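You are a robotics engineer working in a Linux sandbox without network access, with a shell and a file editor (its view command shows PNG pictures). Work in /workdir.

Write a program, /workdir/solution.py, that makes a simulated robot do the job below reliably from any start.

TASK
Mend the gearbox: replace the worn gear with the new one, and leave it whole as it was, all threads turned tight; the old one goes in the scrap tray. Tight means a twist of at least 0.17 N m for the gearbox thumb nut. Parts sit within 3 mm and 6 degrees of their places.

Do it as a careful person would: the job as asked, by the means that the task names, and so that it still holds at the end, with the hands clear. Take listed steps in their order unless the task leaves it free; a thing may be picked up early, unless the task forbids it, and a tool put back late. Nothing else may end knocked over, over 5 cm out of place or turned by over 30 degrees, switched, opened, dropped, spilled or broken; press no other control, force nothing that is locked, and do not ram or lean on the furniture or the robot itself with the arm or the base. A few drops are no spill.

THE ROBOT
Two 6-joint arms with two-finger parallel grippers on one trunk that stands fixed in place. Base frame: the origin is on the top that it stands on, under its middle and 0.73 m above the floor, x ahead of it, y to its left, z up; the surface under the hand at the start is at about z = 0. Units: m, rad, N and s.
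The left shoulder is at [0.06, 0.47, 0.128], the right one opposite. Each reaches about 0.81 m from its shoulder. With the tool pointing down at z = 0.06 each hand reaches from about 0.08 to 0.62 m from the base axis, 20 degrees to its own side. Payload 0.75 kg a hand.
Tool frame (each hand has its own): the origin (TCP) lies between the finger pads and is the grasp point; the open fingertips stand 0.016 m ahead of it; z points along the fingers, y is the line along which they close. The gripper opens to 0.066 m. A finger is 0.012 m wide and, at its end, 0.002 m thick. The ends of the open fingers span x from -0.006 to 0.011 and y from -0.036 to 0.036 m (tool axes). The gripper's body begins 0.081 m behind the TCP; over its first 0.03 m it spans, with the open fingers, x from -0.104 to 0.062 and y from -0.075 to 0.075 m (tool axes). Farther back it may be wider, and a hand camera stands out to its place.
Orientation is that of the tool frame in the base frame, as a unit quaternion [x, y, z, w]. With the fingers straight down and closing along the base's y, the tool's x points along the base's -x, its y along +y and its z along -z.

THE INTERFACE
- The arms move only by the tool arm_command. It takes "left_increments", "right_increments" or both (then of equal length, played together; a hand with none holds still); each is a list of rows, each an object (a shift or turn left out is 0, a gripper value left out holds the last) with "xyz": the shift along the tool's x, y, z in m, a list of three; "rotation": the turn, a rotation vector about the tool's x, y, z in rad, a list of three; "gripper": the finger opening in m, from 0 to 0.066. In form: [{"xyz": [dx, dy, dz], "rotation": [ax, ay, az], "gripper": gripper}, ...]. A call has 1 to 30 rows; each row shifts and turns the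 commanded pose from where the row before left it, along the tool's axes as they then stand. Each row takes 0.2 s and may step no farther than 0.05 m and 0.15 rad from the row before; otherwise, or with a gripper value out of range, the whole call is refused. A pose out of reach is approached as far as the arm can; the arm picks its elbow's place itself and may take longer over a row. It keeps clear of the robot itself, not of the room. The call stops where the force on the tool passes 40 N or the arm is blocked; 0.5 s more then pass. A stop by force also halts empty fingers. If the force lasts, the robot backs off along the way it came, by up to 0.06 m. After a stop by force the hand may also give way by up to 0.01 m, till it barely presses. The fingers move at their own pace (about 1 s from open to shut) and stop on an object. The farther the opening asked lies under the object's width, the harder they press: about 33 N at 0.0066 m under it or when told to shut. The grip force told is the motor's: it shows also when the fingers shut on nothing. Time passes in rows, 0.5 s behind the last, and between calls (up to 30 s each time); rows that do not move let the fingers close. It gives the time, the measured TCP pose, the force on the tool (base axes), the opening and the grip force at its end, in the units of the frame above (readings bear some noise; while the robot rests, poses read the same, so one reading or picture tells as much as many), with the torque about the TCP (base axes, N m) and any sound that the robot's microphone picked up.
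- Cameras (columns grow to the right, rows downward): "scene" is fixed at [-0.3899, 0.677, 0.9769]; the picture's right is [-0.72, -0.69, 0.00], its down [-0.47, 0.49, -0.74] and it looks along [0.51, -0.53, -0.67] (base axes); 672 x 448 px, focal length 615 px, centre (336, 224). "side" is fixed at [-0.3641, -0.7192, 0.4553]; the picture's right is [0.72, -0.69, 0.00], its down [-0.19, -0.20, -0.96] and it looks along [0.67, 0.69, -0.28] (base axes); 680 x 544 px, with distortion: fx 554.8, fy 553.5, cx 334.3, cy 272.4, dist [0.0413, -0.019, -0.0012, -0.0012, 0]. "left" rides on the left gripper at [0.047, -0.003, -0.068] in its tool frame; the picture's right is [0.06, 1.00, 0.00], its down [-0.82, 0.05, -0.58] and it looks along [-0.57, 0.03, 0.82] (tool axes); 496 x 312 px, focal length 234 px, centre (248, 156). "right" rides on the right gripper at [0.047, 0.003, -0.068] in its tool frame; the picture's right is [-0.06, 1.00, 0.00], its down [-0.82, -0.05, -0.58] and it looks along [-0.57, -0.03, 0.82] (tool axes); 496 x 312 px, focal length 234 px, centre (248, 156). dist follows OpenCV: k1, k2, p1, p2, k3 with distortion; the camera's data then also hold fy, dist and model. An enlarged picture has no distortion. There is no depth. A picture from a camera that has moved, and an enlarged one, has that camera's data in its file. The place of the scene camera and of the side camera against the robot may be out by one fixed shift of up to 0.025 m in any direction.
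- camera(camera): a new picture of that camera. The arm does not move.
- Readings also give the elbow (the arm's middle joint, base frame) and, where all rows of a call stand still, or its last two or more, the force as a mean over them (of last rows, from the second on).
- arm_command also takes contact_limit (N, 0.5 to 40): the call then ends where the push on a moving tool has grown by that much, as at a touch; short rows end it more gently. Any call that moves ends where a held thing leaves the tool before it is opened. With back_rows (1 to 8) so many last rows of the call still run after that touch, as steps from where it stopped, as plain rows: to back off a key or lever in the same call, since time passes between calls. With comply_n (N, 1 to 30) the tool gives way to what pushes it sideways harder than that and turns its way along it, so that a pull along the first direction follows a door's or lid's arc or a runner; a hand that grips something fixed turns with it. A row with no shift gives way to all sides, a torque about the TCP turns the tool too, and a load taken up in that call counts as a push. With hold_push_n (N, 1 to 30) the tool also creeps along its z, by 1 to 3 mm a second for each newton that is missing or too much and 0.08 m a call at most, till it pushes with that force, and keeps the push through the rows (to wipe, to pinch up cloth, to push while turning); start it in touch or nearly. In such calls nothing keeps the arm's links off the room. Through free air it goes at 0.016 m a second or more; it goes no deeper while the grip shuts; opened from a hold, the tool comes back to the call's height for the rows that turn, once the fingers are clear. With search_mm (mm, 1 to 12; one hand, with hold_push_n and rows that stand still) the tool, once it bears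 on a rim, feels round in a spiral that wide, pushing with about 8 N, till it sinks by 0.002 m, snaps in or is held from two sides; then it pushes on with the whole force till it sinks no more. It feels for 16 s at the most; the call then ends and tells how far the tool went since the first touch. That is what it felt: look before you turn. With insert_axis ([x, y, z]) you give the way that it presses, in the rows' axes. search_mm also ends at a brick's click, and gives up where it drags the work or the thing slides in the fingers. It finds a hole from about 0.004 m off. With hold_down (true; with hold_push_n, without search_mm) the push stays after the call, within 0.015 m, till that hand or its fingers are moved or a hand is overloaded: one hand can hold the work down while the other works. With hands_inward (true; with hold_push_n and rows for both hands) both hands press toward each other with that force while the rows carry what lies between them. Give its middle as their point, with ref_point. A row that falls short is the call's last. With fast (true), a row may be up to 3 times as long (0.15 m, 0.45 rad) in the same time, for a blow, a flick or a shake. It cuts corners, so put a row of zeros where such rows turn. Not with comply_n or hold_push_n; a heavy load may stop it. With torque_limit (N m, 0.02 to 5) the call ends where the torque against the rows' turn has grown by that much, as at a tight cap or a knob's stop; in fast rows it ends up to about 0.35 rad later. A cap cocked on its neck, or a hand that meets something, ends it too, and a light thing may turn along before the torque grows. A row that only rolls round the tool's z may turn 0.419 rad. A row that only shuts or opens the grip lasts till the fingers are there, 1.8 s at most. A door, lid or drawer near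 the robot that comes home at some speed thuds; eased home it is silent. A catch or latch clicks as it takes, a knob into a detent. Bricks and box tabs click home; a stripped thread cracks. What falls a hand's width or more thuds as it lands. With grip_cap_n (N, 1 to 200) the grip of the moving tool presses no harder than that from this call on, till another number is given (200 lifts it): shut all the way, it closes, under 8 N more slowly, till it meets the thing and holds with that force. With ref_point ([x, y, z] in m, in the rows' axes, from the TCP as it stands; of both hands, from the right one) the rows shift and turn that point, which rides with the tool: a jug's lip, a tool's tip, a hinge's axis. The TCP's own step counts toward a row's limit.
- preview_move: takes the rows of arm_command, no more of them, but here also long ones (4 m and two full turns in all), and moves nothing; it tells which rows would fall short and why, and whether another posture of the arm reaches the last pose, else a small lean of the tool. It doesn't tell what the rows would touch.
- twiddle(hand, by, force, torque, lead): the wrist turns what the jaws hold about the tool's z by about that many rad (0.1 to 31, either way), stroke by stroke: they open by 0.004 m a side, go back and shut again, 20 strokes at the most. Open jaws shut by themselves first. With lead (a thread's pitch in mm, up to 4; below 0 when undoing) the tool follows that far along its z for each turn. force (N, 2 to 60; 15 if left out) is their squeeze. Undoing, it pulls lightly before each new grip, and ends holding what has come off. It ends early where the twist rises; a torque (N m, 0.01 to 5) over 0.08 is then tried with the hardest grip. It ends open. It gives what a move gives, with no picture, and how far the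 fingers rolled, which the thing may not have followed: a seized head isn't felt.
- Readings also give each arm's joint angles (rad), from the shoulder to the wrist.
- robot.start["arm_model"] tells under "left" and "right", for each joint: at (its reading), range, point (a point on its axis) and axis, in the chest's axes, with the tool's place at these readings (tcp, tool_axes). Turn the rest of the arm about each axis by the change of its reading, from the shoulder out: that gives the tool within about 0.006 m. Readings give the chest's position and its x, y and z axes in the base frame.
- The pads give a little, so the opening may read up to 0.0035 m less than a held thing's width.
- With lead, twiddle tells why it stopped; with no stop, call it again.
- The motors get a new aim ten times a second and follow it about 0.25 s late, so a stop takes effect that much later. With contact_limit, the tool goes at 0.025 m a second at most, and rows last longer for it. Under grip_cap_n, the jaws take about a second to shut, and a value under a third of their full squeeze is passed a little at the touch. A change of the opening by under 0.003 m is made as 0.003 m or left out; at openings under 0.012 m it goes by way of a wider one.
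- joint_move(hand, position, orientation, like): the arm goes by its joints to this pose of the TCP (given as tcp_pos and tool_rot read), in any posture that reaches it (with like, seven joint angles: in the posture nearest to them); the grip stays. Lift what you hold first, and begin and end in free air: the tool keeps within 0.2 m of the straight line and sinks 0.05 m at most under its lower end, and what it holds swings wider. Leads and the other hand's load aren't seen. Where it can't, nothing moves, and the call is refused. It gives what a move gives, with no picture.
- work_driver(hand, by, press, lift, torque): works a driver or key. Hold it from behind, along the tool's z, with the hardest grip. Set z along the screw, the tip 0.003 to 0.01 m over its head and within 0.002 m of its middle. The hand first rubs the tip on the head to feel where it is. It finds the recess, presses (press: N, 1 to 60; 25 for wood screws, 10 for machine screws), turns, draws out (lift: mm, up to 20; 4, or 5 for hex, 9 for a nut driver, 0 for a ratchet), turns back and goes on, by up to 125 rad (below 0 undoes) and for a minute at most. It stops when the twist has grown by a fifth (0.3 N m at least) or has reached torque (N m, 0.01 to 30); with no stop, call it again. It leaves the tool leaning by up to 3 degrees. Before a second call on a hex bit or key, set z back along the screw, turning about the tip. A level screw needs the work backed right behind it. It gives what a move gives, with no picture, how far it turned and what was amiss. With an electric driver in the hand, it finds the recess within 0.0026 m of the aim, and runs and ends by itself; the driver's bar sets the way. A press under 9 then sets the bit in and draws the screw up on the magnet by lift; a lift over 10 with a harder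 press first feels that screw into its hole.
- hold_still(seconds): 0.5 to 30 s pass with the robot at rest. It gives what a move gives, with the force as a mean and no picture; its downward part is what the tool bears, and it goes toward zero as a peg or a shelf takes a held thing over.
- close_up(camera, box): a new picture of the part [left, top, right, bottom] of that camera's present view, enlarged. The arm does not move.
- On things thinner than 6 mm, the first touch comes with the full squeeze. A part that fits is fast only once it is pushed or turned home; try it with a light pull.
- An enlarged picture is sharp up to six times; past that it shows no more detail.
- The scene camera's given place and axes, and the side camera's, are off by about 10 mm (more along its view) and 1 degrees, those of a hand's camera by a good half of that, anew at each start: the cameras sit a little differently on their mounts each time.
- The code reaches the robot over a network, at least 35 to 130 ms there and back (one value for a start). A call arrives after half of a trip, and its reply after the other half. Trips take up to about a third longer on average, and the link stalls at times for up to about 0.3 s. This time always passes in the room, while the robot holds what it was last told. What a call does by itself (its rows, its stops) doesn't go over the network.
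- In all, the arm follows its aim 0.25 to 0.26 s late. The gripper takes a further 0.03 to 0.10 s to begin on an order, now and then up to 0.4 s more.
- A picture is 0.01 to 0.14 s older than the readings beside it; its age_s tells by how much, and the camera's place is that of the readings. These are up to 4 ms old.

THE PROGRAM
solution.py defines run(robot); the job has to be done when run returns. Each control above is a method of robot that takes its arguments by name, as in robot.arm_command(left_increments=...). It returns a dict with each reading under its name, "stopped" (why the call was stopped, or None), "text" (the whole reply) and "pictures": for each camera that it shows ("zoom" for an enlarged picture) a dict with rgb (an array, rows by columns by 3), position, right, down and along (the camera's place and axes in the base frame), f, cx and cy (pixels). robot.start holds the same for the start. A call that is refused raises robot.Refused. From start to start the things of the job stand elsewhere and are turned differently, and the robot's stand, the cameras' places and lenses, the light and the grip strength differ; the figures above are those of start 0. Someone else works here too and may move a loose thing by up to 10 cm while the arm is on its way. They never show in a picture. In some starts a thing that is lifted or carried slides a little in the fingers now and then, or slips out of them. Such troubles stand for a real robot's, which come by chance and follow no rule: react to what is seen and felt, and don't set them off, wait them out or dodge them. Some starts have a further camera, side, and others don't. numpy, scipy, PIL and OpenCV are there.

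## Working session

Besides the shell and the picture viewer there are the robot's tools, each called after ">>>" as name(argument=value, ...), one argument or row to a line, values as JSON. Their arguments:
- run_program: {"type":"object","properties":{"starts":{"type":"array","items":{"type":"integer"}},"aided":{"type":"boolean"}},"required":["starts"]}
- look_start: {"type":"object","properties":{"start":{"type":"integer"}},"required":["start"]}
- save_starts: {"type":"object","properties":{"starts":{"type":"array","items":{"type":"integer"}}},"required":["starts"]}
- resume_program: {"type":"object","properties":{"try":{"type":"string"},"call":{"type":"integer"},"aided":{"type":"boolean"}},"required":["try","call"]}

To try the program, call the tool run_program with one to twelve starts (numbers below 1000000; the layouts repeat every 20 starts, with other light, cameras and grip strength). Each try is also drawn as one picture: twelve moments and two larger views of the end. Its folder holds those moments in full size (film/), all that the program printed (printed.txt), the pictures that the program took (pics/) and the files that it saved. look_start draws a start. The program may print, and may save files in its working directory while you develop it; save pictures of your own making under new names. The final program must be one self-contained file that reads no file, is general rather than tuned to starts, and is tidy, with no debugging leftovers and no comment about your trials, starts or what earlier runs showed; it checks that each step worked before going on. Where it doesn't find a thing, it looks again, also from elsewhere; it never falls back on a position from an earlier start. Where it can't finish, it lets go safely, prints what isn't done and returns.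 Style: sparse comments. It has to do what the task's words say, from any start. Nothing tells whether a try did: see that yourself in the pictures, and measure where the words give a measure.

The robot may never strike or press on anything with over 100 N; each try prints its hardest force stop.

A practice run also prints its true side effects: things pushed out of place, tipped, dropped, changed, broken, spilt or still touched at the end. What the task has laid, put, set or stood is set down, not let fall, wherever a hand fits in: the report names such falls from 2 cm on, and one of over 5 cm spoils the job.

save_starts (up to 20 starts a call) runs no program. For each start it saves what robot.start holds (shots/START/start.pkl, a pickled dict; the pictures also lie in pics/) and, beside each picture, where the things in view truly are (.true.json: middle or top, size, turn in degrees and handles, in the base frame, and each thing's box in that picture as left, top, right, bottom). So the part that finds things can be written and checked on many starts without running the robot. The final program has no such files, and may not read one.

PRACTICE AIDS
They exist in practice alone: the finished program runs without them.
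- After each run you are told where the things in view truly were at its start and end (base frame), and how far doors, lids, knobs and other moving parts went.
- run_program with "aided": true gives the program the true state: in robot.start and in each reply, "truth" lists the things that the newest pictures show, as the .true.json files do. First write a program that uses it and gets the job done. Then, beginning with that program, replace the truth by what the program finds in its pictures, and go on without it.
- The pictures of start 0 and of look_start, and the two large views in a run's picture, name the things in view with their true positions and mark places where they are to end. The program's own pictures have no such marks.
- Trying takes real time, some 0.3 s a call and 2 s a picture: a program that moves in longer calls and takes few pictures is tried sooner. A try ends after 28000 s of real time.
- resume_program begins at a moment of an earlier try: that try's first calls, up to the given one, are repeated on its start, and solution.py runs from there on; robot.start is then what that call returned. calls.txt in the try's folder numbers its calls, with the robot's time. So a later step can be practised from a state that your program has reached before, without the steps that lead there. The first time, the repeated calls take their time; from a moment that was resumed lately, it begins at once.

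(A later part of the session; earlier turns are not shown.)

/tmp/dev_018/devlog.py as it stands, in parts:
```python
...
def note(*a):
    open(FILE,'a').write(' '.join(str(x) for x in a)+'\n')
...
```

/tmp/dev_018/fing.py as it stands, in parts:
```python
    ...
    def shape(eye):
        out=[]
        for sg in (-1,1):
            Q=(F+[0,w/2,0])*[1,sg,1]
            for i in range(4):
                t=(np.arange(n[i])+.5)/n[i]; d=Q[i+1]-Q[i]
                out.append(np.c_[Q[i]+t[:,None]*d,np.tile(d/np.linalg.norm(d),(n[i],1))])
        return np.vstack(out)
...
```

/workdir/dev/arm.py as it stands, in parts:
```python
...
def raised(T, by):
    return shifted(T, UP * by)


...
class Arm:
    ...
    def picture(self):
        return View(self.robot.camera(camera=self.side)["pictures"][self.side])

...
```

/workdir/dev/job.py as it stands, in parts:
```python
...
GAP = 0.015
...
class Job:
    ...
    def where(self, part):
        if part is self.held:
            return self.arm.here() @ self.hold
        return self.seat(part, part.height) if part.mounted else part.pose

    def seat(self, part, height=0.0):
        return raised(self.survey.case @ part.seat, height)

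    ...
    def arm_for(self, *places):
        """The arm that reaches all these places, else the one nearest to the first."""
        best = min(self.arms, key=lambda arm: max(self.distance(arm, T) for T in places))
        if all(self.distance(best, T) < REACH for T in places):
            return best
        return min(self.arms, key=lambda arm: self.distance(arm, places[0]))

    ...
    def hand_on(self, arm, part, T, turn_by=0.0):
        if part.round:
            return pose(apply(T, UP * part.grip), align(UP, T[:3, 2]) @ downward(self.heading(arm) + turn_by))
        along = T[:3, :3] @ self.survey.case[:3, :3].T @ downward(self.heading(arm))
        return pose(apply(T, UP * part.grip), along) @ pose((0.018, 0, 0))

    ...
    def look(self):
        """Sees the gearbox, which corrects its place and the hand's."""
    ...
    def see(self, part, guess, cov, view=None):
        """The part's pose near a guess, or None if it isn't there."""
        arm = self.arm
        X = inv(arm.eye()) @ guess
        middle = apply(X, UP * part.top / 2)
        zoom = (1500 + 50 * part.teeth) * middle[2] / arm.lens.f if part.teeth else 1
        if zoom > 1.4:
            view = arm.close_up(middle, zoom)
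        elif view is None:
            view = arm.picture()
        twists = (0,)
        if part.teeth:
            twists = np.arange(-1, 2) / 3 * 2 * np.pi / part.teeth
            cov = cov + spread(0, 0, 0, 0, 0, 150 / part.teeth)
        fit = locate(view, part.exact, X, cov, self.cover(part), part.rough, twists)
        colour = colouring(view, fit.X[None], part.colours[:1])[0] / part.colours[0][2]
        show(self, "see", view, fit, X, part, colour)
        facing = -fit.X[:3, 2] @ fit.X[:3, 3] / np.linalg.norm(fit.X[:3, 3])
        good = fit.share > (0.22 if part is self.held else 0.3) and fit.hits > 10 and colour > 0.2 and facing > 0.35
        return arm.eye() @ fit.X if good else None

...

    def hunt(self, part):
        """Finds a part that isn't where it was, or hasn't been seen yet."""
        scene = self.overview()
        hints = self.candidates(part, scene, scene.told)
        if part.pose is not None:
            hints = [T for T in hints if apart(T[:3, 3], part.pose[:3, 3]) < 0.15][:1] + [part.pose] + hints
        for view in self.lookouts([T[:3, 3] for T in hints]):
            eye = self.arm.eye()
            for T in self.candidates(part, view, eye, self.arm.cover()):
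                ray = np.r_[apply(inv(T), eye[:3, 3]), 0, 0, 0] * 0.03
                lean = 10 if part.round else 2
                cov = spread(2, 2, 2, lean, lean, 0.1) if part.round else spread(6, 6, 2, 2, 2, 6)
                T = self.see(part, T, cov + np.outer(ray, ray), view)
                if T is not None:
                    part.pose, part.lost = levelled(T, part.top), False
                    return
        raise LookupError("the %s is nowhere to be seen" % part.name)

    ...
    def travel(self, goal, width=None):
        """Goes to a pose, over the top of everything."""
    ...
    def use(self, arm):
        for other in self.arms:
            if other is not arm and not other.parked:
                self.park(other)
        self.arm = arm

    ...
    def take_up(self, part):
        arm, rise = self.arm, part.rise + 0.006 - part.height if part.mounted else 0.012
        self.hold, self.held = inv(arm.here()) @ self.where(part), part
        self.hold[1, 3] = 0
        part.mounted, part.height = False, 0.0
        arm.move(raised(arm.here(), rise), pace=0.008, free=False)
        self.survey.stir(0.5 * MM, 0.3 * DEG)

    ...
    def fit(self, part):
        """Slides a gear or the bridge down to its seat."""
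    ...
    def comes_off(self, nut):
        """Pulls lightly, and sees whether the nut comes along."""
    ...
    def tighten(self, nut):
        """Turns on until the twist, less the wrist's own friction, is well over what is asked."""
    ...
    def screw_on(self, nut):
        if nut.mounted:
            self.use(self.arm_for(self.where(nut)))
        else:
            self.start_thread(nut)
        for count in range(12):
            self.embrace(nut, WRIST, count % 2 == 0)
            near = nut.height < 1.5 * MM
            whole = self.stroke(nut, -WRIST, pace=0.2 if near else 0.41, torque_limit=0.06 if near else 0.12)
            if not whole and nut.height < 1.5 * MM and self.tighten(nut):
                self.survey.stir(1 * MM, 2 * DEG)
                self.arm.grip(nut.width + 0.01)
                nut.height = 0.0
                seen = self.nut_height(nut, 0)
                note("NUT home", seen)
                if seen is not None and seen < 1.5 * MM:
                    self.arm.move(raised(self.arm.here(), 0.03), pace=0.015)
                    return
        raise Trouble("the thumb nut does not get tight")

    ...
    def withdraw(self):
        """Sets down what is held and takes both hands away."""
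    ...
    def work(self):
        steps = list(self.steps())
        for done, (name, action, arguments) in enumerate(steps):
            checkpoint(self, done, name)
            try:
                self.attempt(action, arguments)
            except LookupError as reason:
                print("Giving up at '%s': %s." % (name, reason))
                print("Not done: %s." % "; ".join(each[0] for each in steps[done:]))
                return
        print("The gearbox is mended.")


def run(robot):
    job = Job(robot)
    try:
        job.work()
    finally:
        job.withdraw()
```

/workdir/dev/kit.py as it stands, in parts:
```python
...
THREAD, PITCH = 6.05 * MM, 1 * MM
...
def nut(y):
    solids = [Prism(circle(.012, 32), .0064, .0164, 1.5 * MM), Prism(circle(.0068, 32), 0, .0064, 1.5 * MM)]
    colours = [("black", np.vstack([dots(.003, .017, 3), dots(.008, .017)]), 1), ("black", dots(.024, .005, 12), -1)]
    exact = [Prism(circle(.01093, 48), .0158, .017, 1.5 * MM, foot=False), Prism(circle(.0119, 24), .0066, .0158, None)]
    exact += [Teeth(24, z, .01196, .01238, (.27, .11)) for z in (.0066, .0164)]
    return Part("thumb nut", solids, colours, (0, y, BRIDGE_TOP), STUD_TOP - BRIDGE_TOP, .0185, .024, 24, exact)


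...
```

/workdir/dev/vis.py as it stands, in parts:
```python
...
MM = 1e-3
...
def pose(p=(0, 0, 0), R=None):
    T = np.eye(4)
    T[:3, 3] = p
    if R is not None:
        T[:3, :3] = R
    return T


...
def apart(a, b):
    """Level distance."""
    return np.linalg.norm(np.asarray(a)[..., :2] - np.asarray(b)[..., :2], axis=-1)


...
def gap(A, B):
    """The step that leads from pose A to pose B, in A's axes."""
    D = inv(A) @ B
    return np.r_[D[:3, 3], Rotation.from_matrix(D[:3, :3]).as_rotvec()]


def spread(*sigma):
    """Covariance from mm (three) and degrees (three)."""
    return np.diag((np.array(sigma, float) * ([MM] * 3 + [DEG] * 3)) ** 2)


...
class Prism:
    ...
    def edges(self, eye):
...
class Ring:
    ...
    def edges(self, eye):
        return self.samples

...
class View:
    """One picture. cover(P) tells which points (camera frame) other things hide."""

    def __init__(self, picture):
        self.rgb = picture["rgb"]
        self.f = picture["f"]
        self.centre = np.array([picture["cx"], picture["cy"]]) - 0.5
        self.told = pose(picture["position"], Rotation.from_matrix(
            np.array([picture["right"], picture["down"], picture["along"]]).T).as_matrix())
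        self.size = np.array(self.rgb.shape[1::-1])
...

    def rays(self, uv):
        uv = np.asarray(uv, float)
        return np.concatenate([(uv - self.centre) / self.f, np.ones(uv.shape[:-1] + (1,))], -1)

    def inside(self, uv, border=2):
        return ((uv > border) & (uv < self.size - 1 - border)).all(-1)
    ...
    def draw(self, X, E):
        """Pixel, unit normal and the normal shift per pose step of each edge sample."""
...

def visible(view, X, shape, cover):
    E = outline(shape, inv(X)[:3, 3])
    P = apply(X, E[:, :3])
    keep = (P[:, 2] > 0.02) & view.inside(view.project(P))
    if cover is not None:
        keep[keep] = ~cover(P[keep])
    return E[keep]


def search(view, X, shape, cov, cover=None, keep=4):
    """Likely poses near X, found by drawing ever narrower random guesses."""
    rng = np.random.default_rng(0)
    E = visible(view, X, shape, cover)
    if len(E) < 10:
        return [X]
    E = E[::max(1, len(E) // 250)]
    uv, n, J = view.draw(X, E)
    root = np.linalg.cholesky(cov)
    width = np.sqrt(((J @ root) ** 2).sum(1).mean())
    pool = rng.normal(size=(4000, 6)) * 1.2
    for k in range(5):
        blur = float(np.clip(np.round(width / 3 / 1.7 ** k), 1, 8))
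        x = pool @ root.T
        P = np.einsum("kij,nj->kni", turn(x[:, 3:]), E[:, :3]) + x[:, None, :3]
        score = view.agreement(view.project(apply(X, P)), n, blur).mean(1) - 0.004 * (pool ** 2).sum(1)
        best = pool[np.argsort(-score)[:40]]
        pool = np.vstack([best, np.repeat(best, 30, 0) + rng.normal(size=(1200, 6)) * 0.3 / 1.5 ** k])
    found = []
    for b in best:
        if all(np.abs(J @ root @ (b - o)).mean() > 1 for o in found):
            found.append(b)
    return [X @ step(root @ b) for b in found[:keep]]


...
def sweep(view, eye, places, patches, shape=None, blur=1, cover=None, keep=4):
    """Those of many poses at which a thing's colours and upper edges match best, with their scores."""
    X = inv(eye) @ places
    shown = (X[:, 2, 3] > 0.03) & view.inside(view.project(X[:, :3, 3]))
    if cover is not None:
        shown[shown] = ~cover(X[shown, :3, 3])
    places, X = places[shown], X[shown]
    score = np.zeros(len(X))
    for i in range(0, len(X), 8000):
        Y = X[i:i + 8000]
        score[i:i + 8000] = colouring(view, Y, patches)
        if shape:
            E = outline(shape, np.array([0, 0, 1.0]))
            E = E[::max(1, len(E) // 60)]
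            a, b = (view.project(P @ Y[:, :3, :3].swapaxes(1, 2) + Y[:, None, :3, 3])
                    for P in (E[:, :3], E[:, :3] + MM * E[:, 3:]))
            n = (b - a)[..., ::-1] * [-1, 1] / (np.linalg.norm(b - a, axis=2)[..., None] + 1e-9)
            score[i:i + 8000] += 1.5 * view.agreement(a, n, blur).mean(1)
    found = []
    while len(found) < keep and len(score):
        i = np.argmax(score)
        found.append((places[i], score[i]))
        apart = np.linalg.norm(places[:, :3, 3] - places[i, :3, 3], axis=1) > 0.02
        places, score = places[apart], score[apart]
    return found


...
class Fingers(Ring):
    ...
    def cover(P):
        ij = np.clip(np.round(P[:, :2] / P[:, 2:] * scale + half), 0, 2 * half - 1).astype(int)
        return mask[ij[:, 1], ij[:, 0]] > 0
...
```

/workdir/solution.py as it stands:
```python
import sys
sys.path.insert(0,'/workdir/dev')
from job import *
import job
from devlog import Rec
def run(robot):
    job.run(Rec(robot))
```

```bash
cd /workdir; python3 - <<'E'
def sub(f,a,b):
    s=open(f).read(); assert s.count(a)==1,(f,a,s.count(a)); open(f,'w').write(s.replace(a,b))
V,J,A='dev/vis.py','dev/job.py','dev/arm.py'
sub(V,'''    def rays(self, uv):
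        uv = np.asarray(uv, float)
        return np.concatenate([(uv - self.centre) / self.f, np.ones(uv.shape[:-1] + (1,))], -1)

''','')
sub(V,'''    uv, n, J = view.draw(X, E)
    root =''','''    _, n, J = view.draw(X, E)
    root =''')
sub(V,'''"""One picture. cover(P) tells which points (camera frame) other things hide."""''','''"""One picture, with its camera's data and its edges."""''')
sub(V,'''def visible(view, X, shape, cover):
''','''def visible(view, X, shape, cover):
    """A shape's edge samples in the picture. cover(P) tells which points of the camera's frame other things hide."""
''')
sub(V,'''        apart = np.linalg.norm(places[:, :3, 3] - places[i, :3, 3], axis=1) > 0.02
        places, score = places[apart], score[apart]''','''        others = apart(places[:, :3, 3], places[i, :3, 3]) > 0.02
        places, score = places[others], score[others]''')
sub(J,'''        good = fit.share > (0.22 if part is self.held else 0.3) and fit.hits > 10 and colour > 0.2 and facing > 0.35
''','''        enough = 0.22 if part is self.held or part.mounted else 0.3
        good = fit.share > enough and fit.hits > 10 and colour > 0.2 and facing > 0.35
''')
sub(J,'''    def hunt(self, part):
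        """Finds a part that isn't where it was, or hasn't been seen yet."""
''','''    def fell_back(self, part):
        """Sees whether a part that slipped out over its shaft or stud now sits on it."""
        if part.seat is None or part.pose is None or apart(part.pose[:3, 3], self.seat(part)[:3, 3]) > 0.02:
            return False
        self.travel(raised(self.hand_on(self.arm, part, self.seat(part)), part.rise + 0.02), part.width + GAP)
        view = self.look()
        for height in np.arange(0, part.rise + 0.003, 0.005):
            T = self.see(part, self.seat(part, height), spread(.7, .7, 2.5, 2, 2, .5), view)
            if T is not None and apart(T[:3, 3], self.seat(part)[:3, 3]) < 3 * MM:
                part.mounted, part.lost, part.height = True, False, max(gap(self.seat(part), T)[2], 0.0)
                return True
        return False

    def hunt(self, part):
        """Finds a part that isn't where it was, or hasn't been seen yet."""
        if self.fell_back(part):
            return
''')
sub(J,'''        if nut.mounted:
            self.use(self.arm_for(self.where(nut)))
''','''        if nut.lost:
            self.hunt(nut)
        if nut.mounted:
            self.use(self.arm_for(self.where(nut)))
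''')
sub(J,'''            if not whole and nut.height < 1.5 * MM and self.tighten(nut):''','''            if count in (2, 6) and nut.height > THREAD - 1.8 * MM and self.comes_off(nut):
                self.take_up(nut)
                break
            if not whole and nut.height < 1.5 * MM and self.tighten(nut):''')
sub(J,'''            except LookupError as reason:''','''            except Exception as reason:''')
sub(J,'''            except LookupError as reason:''' if 0 else '''    job = Job(robot)
    try:
        job.work()
    finally:
        job.withdraw()
''','''    job = Job(robot)
    job.work()
    job.withdraw()
''')
sub(J,'''                print("Giving up at''','''                note("CRASH", __import__("traceback").format_exc())
                print("Giving up at''')
E
python3 dev/build.py final; python3 -c "
import solution"; awk 'length>125{print FILENAME": "FNR": "length}' solution.py; python3 dev/mock.py 3 | cut -c1-100
```

```text
unused in edges {'eye'}
unused in hides {'eye', 'margin'}
never used: []
long lines: [510] lines 1497
solution.py: 444: 129
solution.py: 446: 128
solution.py: 487: 128
solution.py: 510: 135
solution.py: 1003: 130
The gearbox is mended.
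3 t 549 calls 223 pics 100 far 0.518 room (np.float64(0.0179), 448, array([ 0.135, -0.155,  0.025]))
```

>>> run_program(
  starts=[103,105,106,108,110,111,112,115,116,117,119,124],
)

```text
start 103: the program ran to its end; ended at 671 s after 377 calls; force stops 0; side effects: none; picture: runs/020_start103/film.png
truly, at the start (base frame, m): output gear middle [0.225, -0.051, 0.048], turned -90.0 degrees; new gear middle [0.273, -0.228, 0.019], turned -110.0 degrees; middle gear middle [0.225, -0.015, 0.058], turned -90.0 degrees; bearing bridge middle [0.225, -0.015, 0.077], turned -90.0 degrees; gearbox thumb nut middle [0.225, 0.073, 0.089], turned -90.0 degrees; gearbox thumb nut middle [0.225, -0.103, 0.089], turned -90.0 degrees; worn gear middle [0.225, 0.021, 0.053], turned -90.0 degrees; scrap top [0.225, 0.163, 0.013], turned -90.0 degrees; scrap tray middle [0.225, 0.163, 0.02], turned -90.0 degrees; gearbox leaflet middle [0.525, -0.015, 0.133], turned -90.0 degrees; gearbox case middle [0.25, -0.015, 0.049], turned -90.0 degrees; gearbox board middle [0.26, -0.015, 0.005], turned -90.0 degrees; dust cloth middle [0.401, 0.374, 0.001], its own corners [[0.268, 0.51, 0.002], [0.264, 0.25, 0.001], [0.527, 0.243, 0.001], [0.53, 0.503, 0.002]], 100% lying open
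truly, at the end (base frame, m): output gear middle [0.226, -0.05, 0.048], turned -89.0 degrees; new gear middle [0.225, 0.022, 0.053], turned -109.0 degrees; middle gear middle [0.226, -0.014, 0.058], turned -89.0 degrees; bearing bridge middle [0.226, -0.014, 0.077], turned -89.0 degrees; gearbox thumb nut middle [0.225, 0.074, 0.089], turned 13.0 degrees; gearbox thumb nut middle [0.227, -0.102, 0.089], turned 41.0 degrees; worn gear middle [0.225, 0.163, 0.023], turned -90.0 degrees; scrap top [0.225, 0.163, 0.013], turned -90.0 degrees; dust cloth middle [0.401, 0.374, 0.001], its own corners [[0.268, 0.51, 0.002], [0.264, 0.25, 0.001], [0.527, 0.243, 0.001], [0.53, 0.503, 0.002]], 100% lying open; scrap tray middle [0.225, 0.163, 0.02], turned -90.0 degrees; gearbox leaflet middle [0.525, -0.015, 0.133], turned -90.0 degrees; gearbox board middle [0.261, -0.015, 0.005], turned -90.0 degrees
The gearbox is mended.

start 105: the program ran to its end; ended at 756 s after 442 calls; force stops 0; side effects: none; picture: runs/020_start105/film.png
truly, at the start (base frame, m): output gear middle [0.175, -0.051, 0.048], turned -90.0 degrees; new gear middle [0.292, -0.212, 0.019], turned 25.0 degrees; middle gear middle [0.175, -0.015, 0.058], turned -90.0 degrees; bearing bridge middle [0.175, -0.015, 0.077], turned -90.0 degrees; gearbox thumb nut middle [0.175, 0.073, 0.089], turned -90.0 degrees; gearbox thumb nut middle [0.175, -0.103, 0.089], turned -90.0 degrees; worn gear middle [0.175, 0.021, 0.053], turned -90.0 degrees; scrap top [0.175, 0.163, 0.013], turned -90.0 degrees; scrap tray middle [0.175, 0.163, 0.02], turned -90.0 degrees; gearbox leaflet middle [0.476, -0.034, 0.133], turned -91.0 degrees; gearbox case middle [0.2, -0.015, 0.049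], turned -90.0 degrees; gearbox board middle [0.21, -0.015, 0.005], turned -90.0 degrees; dust cloth middle [0.351, 0.374, 0.001], its own corners [[0.218, 0.51, 0.002], [0.214, 0.25, 0.001], [0.477, 0.243, 0.001], [0.48, 0.503, 0.002]], 100% lying open
truly, at the end (base frame, m): output gear middle [0.177, -0.048, 0.048], turned -89.0 degrees; new gear middle [0.176, 0.024, 0.053], turned 23.0 degrees; middle gear middle [0.177, -0.012, 0.058], turned -89.0 degrees; bearing bridge middle [0.177, -0.012, 0.077], turned -90.0 degrees; gearbox thumb nut middle [0.176, 0.076, 0.089], turned 43.0 degrees; gearbox thumb nut middle [0.177, -0.1, 0.089], turned 35.0 degrees; worn gear middle [0.177, 0.161, 0.023], turned -90.0 degrees; scrap top [0.176, 0.164, 0.013], turned -90.0 degrees; dust cloth middle [0.351, 0.374, 0.001], its own corners [[0.218, 0.51, 0.002], [0.214, 0.25, 0.001], [0.477, 0.243, 0.001], [0.48, 0.503, 0.002]], 100% lying open; scrap tray middle [0.176, 0.164, 0.02], turned -90.0 degrees; gearbox leaflet middle [0.476, -0.034, 0.133], turned -91.0 degrees
Trying again: the thumb nut is not where it was
The gearbox is mended.

start 106: the program ran to its end; ended at 744 s after 412 calls; force stops 0; side effects: none; picture: runs/020_start106/film.png
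truly, at the start (base frame, m): output gear middle [0.325, -0.101, 0.048], turned -90.0 degrees; new gear middle [0.341, -0.283, 0.019], turned 44.0 degrees; middle gear middle [0.325, -0.065, 0.058], turned -90.0 degrees; bearing bridge middle [0.325, -0.065, 0.077], turned -90.0 degrees; gearbox thumb nut middle [0.325, 0.023, 0.089], turned -90.0 degrees; gearbox thumb nut middle [0.325, -0.153, 0.089], turned -90.0 degrees; worn gear middle [0.325, -0.029, 0.053], turned -90.0 degrees; scrap top [0.325, 0.113, 0.013], turned -90.0 degrees; scrap tray middle [0.325, 0.113, 0.02], turned -90.0 degrees; gearbox case middle [0.35, -0.065, 0.049], turned -90.0 degrees; gearbox board middle [0.36, -0.065, 0.005], turned -90.0 degrees; gearbox leaflet middle [0.625, -0.057, 0.133], turned -90.0 degrees; dust cloth middle [0.501, 0.324, 0.001], its own corners [[0.368, 0.46, 0.002], [0.364, 0.2, 0.001], [0.627, 0.193, 0.001], [0.63, 0.453, 0.002]], 100% lying open
truly, at the end (base frame, m): output gear middle [0.325, -0.1, 0.048], turned -90.0 degrees; new gear middle [0.326, -0.029, 0.053], turned 44.0 degrees; middle gear middle [0.325, -0.064, 0.058], turned -91.0 degrees; bearing bridge middle [0.325, -0.064, 0.077], turned -90.0 degrees; gearbox thumb nut middle [0.326, 0.024, 0.089], turned -31.0 degrees; gearbox thumb nut middle [0.324, -0.152, 0.089], turned 43.0 degrees; worn gear middle [0.325, 0.11, 0.023], turned -90.0 degrees; scrap top [0.326, 0.113, 0.013], turned -90.0 degrees; dust cloth middle [0.501, 0.324, 0.001], its own corners [[0.368, 0.46, 0.002], [0.364, 0.2, 0.001], [0.627, 0.193, 0.001], [0.63, 0.453, 0.002]], 100% lying open; scrap tray middle [0.326, 0.113, 0.02], turned -90.0 degrees; gearbox case middle [0.35, -0.064, 0.049], turned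 -91.0 degrees; gearbox board middle [0.362, -0.064, 0.005], turned -90.0 degrees
The gearbox is mended.

start 108: the program ran to its end; ended at 718 s after 396 calls; force stops 0; side effects: none; picture: runs/020_start108/film.png
truly, at the start (base frame, m): output gear middle [0.225, -0.101, 0.048], turned -90.0 degrees; new gear middle [0.341, -0.256, 0.019], turned 24.0 degrees; middle gear middle [0.225, -0.065, 0.058], turned -90.0 degrees; bearing bridge middle [0.225, -0.065, 0.077], turned -90.0 degrees; gearbox thumb nut middle [0.225, 0.023, 0.089], turned -90.0 degrees; gearbox thumb nut middle [0.225, -0.153, 0.089], turned -90.0 degrees; worn gear middle [0.225, -0.029, 0.053], turned -90.0 degrees; scrap top [0.225, 0.113, 0.013], turned -90.0 degrees; gearbox case middle [0.25, -0.065, 0.049], turned -90.0 degrees; gearbox board middle [0.26, -0.065, 0.005], turned -90.0 degrees; gearbox leaflet middle [0.532, -0.063, 0.133], turned -91.0 degrees; scrap tray middle [0.225, 0.113, 0.02], turned -90.0 degrees; dust cloth middle [0.401, 0.324, 0.001], its own corners [[0.268, 0.46, 0.002], [0.264, 0.2, 0.001], [0.527, 0.193, 0.001], [0.53, 0.453, 0.002]], 100% lying open
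truly, at the end (base frame, m): output gear middle [0.223, -0.103, 0.048], turned -90.0 degrees; new gear middle [0.224, -0.031, 0.053], turned 22.0 degrees; middle gear middle [0.224, -0.067, 0.058], turned -90.0 degrees; bearing bridge middle [0.223, -0.067, 0.077], turned -90.0 degrees; gearbox thumb nut middle [0.224, 0.021, 0.089], turned 43.0 degrees; gearbox thumb nut middle [0.223, -0.155, 0.089], turned 40.0 degrees; worn gear middle [0.225, 0.11, 0.023], turned -90.0 degrees; scrap top [0.225, 0.113, 0.013], turned -90.0 degrees; dust cloth middle [0.401, 0.324, 0.001], its own corners [[0.268, 0.46, 0.002], [0.264, 0.2, 0.001], [0.527, 0.193, 0.001], [0.53, 0.453, 0.002]], 100% lying open; scrap tray middle [0.225, 0.113, 0.02], turned -90.0 degrees; gearbox leaflet middle [0.532, -0.063, 0.133], turned -91.0 degrees; gearbox case middle [0.248, -0.067, 0.049], turned -90.0 degrees; gearbox board middle [0.26, -0.065, 0.005], turned -90.0 degrees
Trying again: the middle gear slid in the fingers
The gearbox is mended.

start 110: the program ran to its end; ended at 765 s after 427 calls; force stops 0; side effects: none; picture: runs/020_start110/film.png
truly, at the start (base frame, m): output gear middle [0.325, -0.001, 0.048], turned -90.0 degrees; new gear middle [0.474, -0.16, 0.019], turned -100.0 degrees; middle gear middle [0.325, 0.035, 0.058], turned -90.0 degrees; bearing bridge middle [0.325, 0.035, 0.077], turned -90.0 degrees; gearbox thumb nut middle [0.325, 0.123, 0.089], turned -90.0 degrees; gearbox thumb nut middle [0.325, -0.053, 0.089], turned -90.0 degrees; worn gear middle [0.325, 0.071, 0.053], turned -90.0 degrees; scrap top [0.325, 0.213, 0.013], turned -90.0 degrees; gearbox case middle [0.35, 0.035, 0.049], turned -90.0 degrees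; gearbox board middle [0.36, 0.035, 0.005], turned -90.0 degrees; scrap tray middle [0.325, 0.213, 0.02], turned -90.0 degrees; dust cloth middle [0.501, 0.424, 0.001], its own corners [[0.368, 0.56, 0.002], [0.364, 0.3, 0.001], [0.627, 0.293, 0.001], [0.63, 0.553, 0.002]], 100% lying open; gearbox leaflet middle [0.636, 0.058, 0.133], turned -90.0 degrees
truly, at the end (base frame, m): output gear middle [0.325, -0.001, 0.048], turned -91.0 degrees; new gear middle [0.326, 0.071, 0.053], turned -100.0 degrees; middle gear middle [0.325, 0.035, 0.058], turned -90.0 degrees; bearing bridge middle [0.326, 0.035, 0.077], turned -91.0 degrees; gearbox thumb nut middle [0.326, 0.123, 0.089], turned -17.0 degrees; gearbox thumb nut middle [0.324, -0.053, 0.089], turned 47.0 degrees; worn gear middle [0.324, 0.209, 0.023], turned -90.0 degrees; scrap top [0.326, 0.214, 0.013], turned -90.0 degrees; dust cloth middle [0.501, 0.424, 0.001], its own corners [[0.368, 0.56, 0.002], [0.364, 0.3, 0.001], [0.627, 0.293, 0.001], [0.63, 0.553, 0.002]], 100% lying open; scrap tray middle [0.326, 0.214, 0.02], turned -90.0 degrees; gearbox case middle [0.35, 0.035, 0.049], turned -91.0 degrees; gearbox board middle [0.361, 0.035, 0.005], turned -90.0 degrees
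Trying again: stopped in row 11 (left hand): the held thing left the tool
Trying again: the thumb nut is not where it was
The gearbox is mended.

start 111: the program ran to its end; ended at 143 s after 89 calls; force stops 0; side effects: none; picture: runs/020_start111/film.png
truly, at the start (base frame, m): output gear middle [0.275, -0.201, 0.048], turned -90.0 degrees; new gear middle [0.424, -0.291, 0.019], turned 83.0 degrees; middle gear middle [0.275, -0.165, 0.058], turned -90.0 degrees; bearing bridge middle [0.275, -0.165, 0.077], turned -90.0 degrees; gearbox thumb nut middle [0.275, -0.077, 0.089], turned -90.0 degrees; gearbox thumb nut middle [0.275, -0.253, 0.089], turned -90.0 degrees; worn gear middle [0.275, -0.129, 0.053], turned -90.0 degrees; scrap top [0.275, 0.013, 0.013], turned -90.0 degrees; gearbox case middle [0.3, -0.165, 0.049], turned -90.0 degrees; gearbox leaflet middle [0.579, -0.2, 0.133], turned -88.0 degrees; gearbox board middle [0.31, -0.165, 0.005], turned -90.0 degrees; dust cloth middle [0.451, 0.224, 0.001], its own corners [[0.318, 0.36, 0.002], [0.314, 0.1, 0.001], [0.577, 0.093, 0.001], [0.58, 0.353, 0.002]], 100% lying open
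truly, at the end (base frame, m): output gear middle [0.33, -0.203, 0.048], turned -97.0 degrees; new gear middle [0.458, -0.299, 0.019], turned 80.0 degrees; middle gear middle [0.334, -0.168, 0.058], turned -96.0 degrees; bearing bridge middle [0.334, -0.168, 0.077], turned -95.0 degrees; gearbox thumb nut middle [0.343, -0.08, 0.089], turned -97.0 degrees; gearbox thumb nut middle [0.325, -0.255, 0.089], turned -95.0 degrees; worn gear middle [0.337, -0.132, 0.053], turned -96.0 degrees; scrap top [0.322, 0.011, 0.013], turned -92.0 degrees; gearbox case middle [0.359, -0.17, 0.049], turned -96.0 degrees; dust cloth middle [0.451, 0.224, 0.001], its own corners [[0.318, 0.36, 0.002], [0.314, 0.1, 0.001], [0.577, 0.093, 0.001], [0.58, 0.353, 0.002]], 100% lying open; gearbox board middle [0.349, -0.169, 0.005], turned -93.0 degrees; gearbox leaflet middle [0.594, -0.205, 0.133], turned -93.0 degrees
Trying again: stopped in row 8 (right hand): the held thing left the tool
Trying again: the gearbox is not where it was
Trying again: stopped in row 7 (right hand): the held thing left the tool
Trying again: the gearbox is not where it was
Trying again: stopped in row 8 (right hand): the held thing left the tool
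Trying again: the gearbox is not where it was
Trying again: stopped in row 8 (right hand): the held thing left the tool
Giving up at 'take off the thumb nut': it went wrong too often.
Not done: take off the thumb nut; take off the thumb nut; take off the bridge; take off the middle gear; lay the worn gear in the scrap tray; fit the new gear; fit the middle gear; fit the bridge; screw the thumb nut on tight; screw the thumb nut on tight.

start 112: the program ran to its end; ended at 697 s after 389 calls; force stops 0; side effects: none; picture: runs/020_start112/film.png
truly, at the start (base frame, m): output gear middle [0.275, -0.051, 0.048], turned -90.0 degrees; new gear middle [0.35, -0.193, 0.019], turned 28.0 degrees; middle gear middle [0.275, -0.015, 0.058], turned -90.0 degrees; bearing bridge middle [0.275, -0.015, 0.077], turned -90.0 degrees; gearbox thumb nut middle [0.275, 0.073, 0.089], turned -90.0 degrees; gearbox thumb nut middle [0.275, -0.103, 0.089], turned -90.0 degrees; worn gear middle [0.275, 0.021, 0.053], turned -90.0 degrees; scrap top [0.275, 0.163, 0.013], turned -90.0 degrees; gearbox case middle [0.3, -0.015, 0.049], turned -90.0 degrees; gearbox board middle [0.31, -0.015, 0.005], turned -90.0 degrees; scrap tray middle [0.275, 0.163, 0.02], turned -90.0 degrees; gearbox leaflet middle [0.574, 0.008, 0.133], turned -89.0 degrees; dust cloth middle [0.451, 0.374, 0.001], its own corners [[0.318, 0.51, 0.002], [0.314, 0.25, 0.001], [0.577, 0.243, 0.001], [0.58, 0.503, 0.002]], 100% lying open
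truly, at the end (base frame, m): output gear middle [0.274, -0.052, 0.048], turned -91.0 degrees; new gear middle [0.274, 0.02, 0.053], turned 25.0 degrees; middle gear middle [0.274, -0.016, 0.058], turned -91.0 degrees; bearing bridge middle [0.274, -0.017, 0.077], turned -91.0 degrees; gearbox thumb nut middle [0.276, 0.072, 0.089], turned 41.0 degrees; gearbox thumb nut middle [0.273, -0.104, 0.089], turned 42.0 degrees; worn gear middle [0.274, 0.162, 0.023], turned -100.0 degrees; scrap top [0.275, 0.163, 0.013], turned -90.0 degrees; dust cloth middle [0.451, 0.374, 0.001], its own corners [[0.318, 0.51, 0.002], [0.314, 0.25, 0.001], [0.577, 0.243, 0.001], [0.58, 0.503, 0.002]], 100% lying open; scrap tray middle [0.275, 0.163, 0.02], turned -90.0 degrees; gearbox case middle [0.299, -0.016, 0.049], turned -91.0 degrees; gearbox board middle [0.31, -0.015, 0.005], turned -90.0 degrees
Trying again: the new gear is not where it was
The gearbox is mended.

start 115: the program ran to its end; ended at 236 s after 165 calls; force stops 3, the hardest at 46 N; side effects: none; picture: runs/020_start115/film.png
truly, at the start (base frame, m): output gear middle [0.325, -0.051, 0.048], turned -90.0 degrees; new gear middle [0.445, -0.183, 0.019], turned 161.0 degrees; middle gear middle [0.325, -0.015, 0.058], turned -90.0 degrees; bearing bridge middle [0.325, -0.015, 0.077], turned -90.0 degrees; gearbox thumb nut middle [0.325, 0.073, 0.089], turned -90.0 degrees; gearbox thumb nut middle [0.325, -0.103, 0.089], turned -90.0 degrees; worn gear middle [0.325, 0.021, 0.053], turned -90.0 degrees; scrap top [0.325, 0.163, 0.013], turned -90.0 degrees; gearbox case middle [0.35, -0.015, 0.049], turned -90.0 degrees; gearbox board middle [0.36, -0.015, 0.005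], turned -90.0 degrees; scrap tray middle [0.325, 0.163, 0.02], turned -90.0 degrees; gearbox leaflet middle [0.632, -0.031, 0.133], turned -89.0 degrees; dust cloth middle [0.501, 0.374, 0.001], its own corners [[0.368, 0.51, 0.002], [0.364, 0.25, 0.001], [0.627, 0.243, 0.001], [0.63, 0.503, 0.002]], 100% lying open
truly, at the end (base frame, m): output gear middle [0.266, -0.053, 0.048], turned -79.0 degrees; new gear middle [0.407, -0.162, 0.019], turned 171.0 degrees; middle gear middle [0.259, -0.017, 0.058], turned -79.0 degrees; bearing bridge middle [0.259, -0.017, 0.077], turned -79.0 degrees; gearbox thumb nut middle [0.243, 0.069, 0.091], turned -159.0 degrees; gearbox thumb nut middle [0.275, -0.104, 0.089], turned -79.0 degrees; worn gear middle [0.253, 0.018, 0.053], turned -79.0 degrees; scrap top [0.23, 0.159, 0.013], turned -80.0 degrees; dust cloth middle [0.501, 0.374, 0.001], its own corners [[0.368, 0.51, 0.002], [0.364, 0.25, 0.001], [0.627, 0.243, 0.001], [0.63, 0.503, 0.002]], 100% lying open; scrap tray middle [0.23, 0.159, 0.02], turned -80.0 degrees; gearbox case middle [0.284, -0.013, 0.049], turned -79.0 degrees; gearbox board middle [0.294, -0.011, 0.005], turned -80.0 degrees
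Trying again: stopped in row 3 (left hand): the force on the tool passed its limit at 44 N (the readings are from after the stop)
Trying again: stopped in row 3 (left hand): the force on the tool passed its limit at 46 N (the readings are from after the stop)
Trying again: stopped in row 3 (left hand): the force on the tool passed its limit at 45 N (the readings are from after the stop)
Trying again: the fingers lost the thumb nut
Trying again: the gearbox is not where it was
Trying again: the fingers lost the thumb nut
Trying again: the gearbox is not where it was
Giving up at 'take off the thumb nut': it went wrong too often.
Not done: take off the thumb nut; take off the thumb nut; take off the bridge; take off the middle gear; lay the worn gear in the scrap tray; fit the new gear; fit the middle gear; fit the bridge; screw the thumb nut on tight; screw the thumb nut on tight.

start 116: the program ran to its end; ended at 733 s after 401 calls; force stops 0; side effects: none; picture: runs/020_start116/film.png
truly, at the start (base frame, m): output gear middle [0.175, -0.051, 0.048], turned -90.0 degrees; new gear middle [0.25, -0.247, 0.016], turned -90.0 degrees; middle gear middle [0.175, -0.015, 0.058], turned -90.0 degrees; bearing bridge middle [0.175, -0.015, 0.077], turned -90.0 degrees; gearbox thumb nut middle [0.175, 0.073, 0.089], turned -90.0 degrees; gearbox thumb nut middle [0.175, -0.103, 0.089], turned -90.0 degrees; worn gear middle [0.175, 0.021, 0.053], turned -90.0 degrees; scrap top [0.175, 0.163, 0.013], turned -90.0 degrees; gearbox leaflet middle [0.478, -0.004, 0.133], turned -91.0 degrees; gearbox case middle [0.2, -0.015, 0.049], turned -90.0 degrees; gearbox board middle [0.21, -0.015, 0.005], turned -90.0 degrees; scrap tray middle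 [0.175, 0.163, 0.02], turned -90.0 degrees; dust cloth middle [0.351, 0.374, 0.001], its own corners [[0.218, 0.51, 0.002], [0.214, 0.25, 0.001], [0.477, 0.243, 0.001], [0.48, 0.503, 0.002]], 100% lying open
truly, at the end (base frame, m): output gear middle [0.172, -0.055, 0.048], turned -90.0 degrees; new gear middle [0.171, 0.016, 0.053], turned -89.0 degrees; middle gear middle [0.171, -0.02, 0.058], turned -90.0 degrees; bearing bridge middle [0.171, -0.02, 0.077], turned -90.0 degrees; gearbox thumb nut middle [0.171, 0.069, 0.089], turned 40.0 degrees; gearbox thumb nut middle [0.172, -0.107, 0.089], turned 39.0 degrees; worn gear middle [0.173, 0.158, 0.023], turned -90.0 degrees; scrap top [0.175, 0.161, 0.013], turned -90.0 degrees; dust cloth middle [0.351, 0.374, 0.001], its own corners [[0.218, 0.51, 0.002], [0.214, 0.25, 0.001], [0.477, 0.243, 0.001], [0.48, 0.503, 0.002]], 100% lying open; scrap tray middle [0.175, 0.161, 0.02], turned -90.0 degrees; gearbox leaflet middle [0.478, -0.004, 0.133], turned -91.0 degrees
The gearbox is mended.

start 117: the program ran to its end; ended at 692 s after 388 calls; force stops 0; side effects: none; picture: runs/020_start117/film.png
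truly, at the start (base frame, m): output gear middle [0.325, -0.101, 0.048], turned -90.0 degrees; new gear middle [0.336, -0.216, 0.019], turned -3.0 degrees; middle gear middle [0.325, -0.065, 0.058], turned -90.0 degrees; bearing bridge middle [0.325, -0.065, 0.077], turned -90.0 degrees; gearbox thumb nut middle [0.325, 0.023, 0.089], turned -90.0 degrees; gearbox thumb nut middle [0.325, -0.153, 0.089], turned -90.0 degrees; worn gear middle [0.325, -0.029, 0.053], turned -90.0 degrees; scrap top [0.325, 0.113, 0.013], turned -90.0 degrees; scrap tray middle [0.325, 0.113, 0.02], turned -90.0 degrees; gearbox case middle [0.35, -0.065, 0.049], turned -90.0 degrees; gearbox board middle [0.36, -0.065, 0.005], turned -90.0 degrees; gearbox leaflet middle [0.633, -0.044, 0.133], turned -89.0 degrees; dust cloth middle [0.501, 0.324, 0.001], its own corners [[0.368, 0.46, 0.002], [0.364, 0.2, 0.001], [0.627, 0.193, 0.001], [0.63, 0.453, 0.002]], 100% lying open
truly, at the end (base frame, m): output gear middle [0.319, -0.102, 0.048], turned -91.0 degrees; new gear middle [0.32, -0.03, 0.053], turned -5.0 degrees; middle gear middle [0.319, -0.066, 0.058], turned -91.0 degrees; bearing bridge middle [0.319, -0.067, 0.077], turned -90.0 degrees; gearbox thumb nut middle [0.32, 0.022, 0.089], turned 41.0 degrees; gearbox thumb nut middle [0.319, -0.154, 0.089], turned 44.0 degrees; worn gear middle [0.337, 0.107, 0.023], turned -90.0 degrees; scrap top [0.325, 0.113, 0.013], turned -90.0 degrees; dust cloth middle [0.501, 0.324, 0.001], its own corners [[0.368, 0.46, 0.002], [0.364, 0.2, 0.001], [0.627, 0.193, 0.001], [0.63, 0.453, 0.002]], 100% lying open; scrap tray middle [0.325, 0.113, 0.02], turned -90.0 degrees; gearbox case middle [0.345, -0.066, 0.049], turned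 -90.0 degrees; gearbox board middle [0.361, -0.066, 0.005], turned -90.0 degrees
The gearbox is mended.

start 119: the program ran to its end; ended at 753 s after 443 calls; force stops 0; side effects: none; picture: runs/020_start119/film.png
truly, at the start (base frame, m): output gear middle [0.275, -0.001, 0.048], turned -90.0 degrees; new gear middle [0.414, -0.144, 0.019], turned -44.0 degrees; middle gear middle [0.275, 0.035, 0.058], turned -90.0 degrees; bearing bridge middle [0.275, 0.035, 0.077], turned -90.0 degrees; gearbox thumb nut middle [0.275, 0.123, 0.089], turned -90.0 degrees; gearbox thumb nut middle [0.275, -0.053, 0.089], turned -90.0 degrees; worn gear middle [0.275, 0.071, 0.053], turned -90.0 degrees; scrap top [0.275, 0.213, 0.013], turned -90.0 degrees; gearbox case middle [0.3, 0.035, 0.049], turned -90.0 degrees; gearbox board middle [0.31, 0.035, 0.005], turned -90.0 degrees; scrap tray middle [0.275, 0.213, 0.02], turned -90.0 degrees; gearbox leaflet middle [0.575, 0.029, 0.133], turned -91.0 degrees; dust cloth middle [0.451, 0.424, 0.001], its own corners [[0.318, 0.56, 0.002], [0.314, 0.3, 0.001], [0.577, 0.293, 0.001], [0.58, 0.553, 0.002]], 100% lying open
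truly, at the end (base frame, m): output gear middle [0.274, 0.0, 0.048], turned -89.0 degrees; new gear middle [0.273, 0.072, 0.053], turned -44.0 degrees; middle gear middle [0.273, 0.036, 0.058], turned -89.0 degrees; bearing bridge middle [0.274, 0.035, 0.077], turned -89.0 degrees; gearbox thumb nut middle [0.272, 0.124, 0.089], turned 48.0 degrees; gearbox thumb nut middle [0.275, -0.052, 0.089], turned 42.0 degrees; worn gear middle [0.275, 0.209, 0.023], turned -96.0 degrees; scrap top [0.276, 0.212, 0.013], turned -90.0 degrees; dust cloth middle [0.451, 0.424, 0.001], its own corners [[0.318, 0.56, 0.002], [0.314, 0.3, 0.001], [0.577, 0.293, 0.001], [0.58, 0.553, 0.002]], 100% lying open; scrap tray middle [0.276, 0.212, 0.02], turned -90.0 degrees; gearbox case middle [0.298, 0.036, 0.049], turned -89.0 degrees; gearbox board middle [0.311, 0.034, 0.005], turned -90.0 degrees
Trying again: the new gear is not where it was
The gearbox is mended.

start 124: the program ran to its end; ended at 714 s after 391 calls; force stops 0; side effects: none; picture: runs/020_start124/film.png
truly, at the start (base frame, m): output gear middle [0.175, -0.001, 0.048], turned -90.0 degrees; new gear middle [0.248, -0.208, 0.014], turned 92.0 degrees; middle gear middle [0.175, 0.035, 0.058], turned -90.0 degrees; bearing bridge middle [0.175, 0.035, 0.077], turned -90.0 degrees; gearbox thumb nut middle [0.175, 0.123, 0.089], turned -90.0 degrees; gearbox thumb nut middle [0.175, -0.053, 0.089], turned -90.0 degrees; worn gear middle [0.175, 0.071, 0.053], turned -90.0 degrees; scrap top [0.175, 0.213, 0.013], turned -90.0 degrees; dust cloth middle [0.351, 0.424, 0.001], its own corners [[0.218, 0.56, 0.002], [0.214, 0.3, 0.001], [0.477, 0.293, 0.001], [0.48, 0.553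, 0.002]], 100% lying open; scrap tray middle [0.175, 0.213, 0.02], turned -90.0 degrees; gearbox leaflet middle [0.488, 0.035, 0.133], turned -91.0 degrees; gearbox case middle [0.2, 0.035, 0.049], turned -90.0 degrees; gearbox board middle [0.21, 0.035, 0.005], turned -90.0 degrees
truly, at the end (base frame, m): output gear middle [0.172, -0.004, 0.048], turned -90.0 degrees; new gear middle [0.173, 0.068, 0.053], turned 91.0 degrees; middle gear middle [0.172, 0.032, 0.058], turned -89.0 degrees; bearing bridge middle [0.172, 0.031, 0.077], turned -90.0 degrees; gearbox thumb nut middle [0.173, 0.12, 0.089], turned 37.0 degrees; gearbox thumb nut middle [0.172, -0.056, 0.089], turned 41.0 degrees; worn gear middle [0.175, 0.208, 0.023], turned -90.0 degrees; scrap top [0.175, 0.211, 0.013], turned -90.0 degrees; dust cloth middle [0.351, 0.424, 0.001], its own corners [[0.218, 0.56, 0.002], [0.214, 0.3, 0.001], [0.477, 0.293, 0.001], [0.48, 0.553, 0.002]], 100% lying open; scrap tray middle [0.175, 0.211, 0.02], turned -90.0 degrees; gearbox leaflet middle [0.488, 0.035, 0.133], turned -91.0 degrees
The gearbox is mended.
```

```bash
cd /workdir; ls; wc -l dev/*.py solution.py
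```

```text
dev
pics
runs
shots
solution.py
start0
view
     9 dev/a1.py
    28 dev/ana.py
   330 dev/arm.py
   217 dev/arm_v1.py
    31 dev/build.py
    52 dev/cogfit.py
    50 dev/devlog.py
    15 dev/dv.py
    71 dev/fing.py
    22 dev/fric.py
    69 dev/gb.py
    27 dev/harness.py
    23 dev/jd.py
   666 dev/job.py
    74 dev/job0.py
   107 dev/kit.py
    69 dev/lib0.py
    66 dev/mock.py
    14 dev/mos.py
    24 dev/nutfit.py
    22 dev/nuttest.py
    16 dev/off.py
    12 dev/shapes0.py
    22 dev/summ.py
    16 dev/t2.py
    20 dev/t3.py
    11 dev/t4.py
    14 dev/t_find.py
     9 dev/tab.py
   408 dev/vis.py
  1497 solution.py
  4011 total
```

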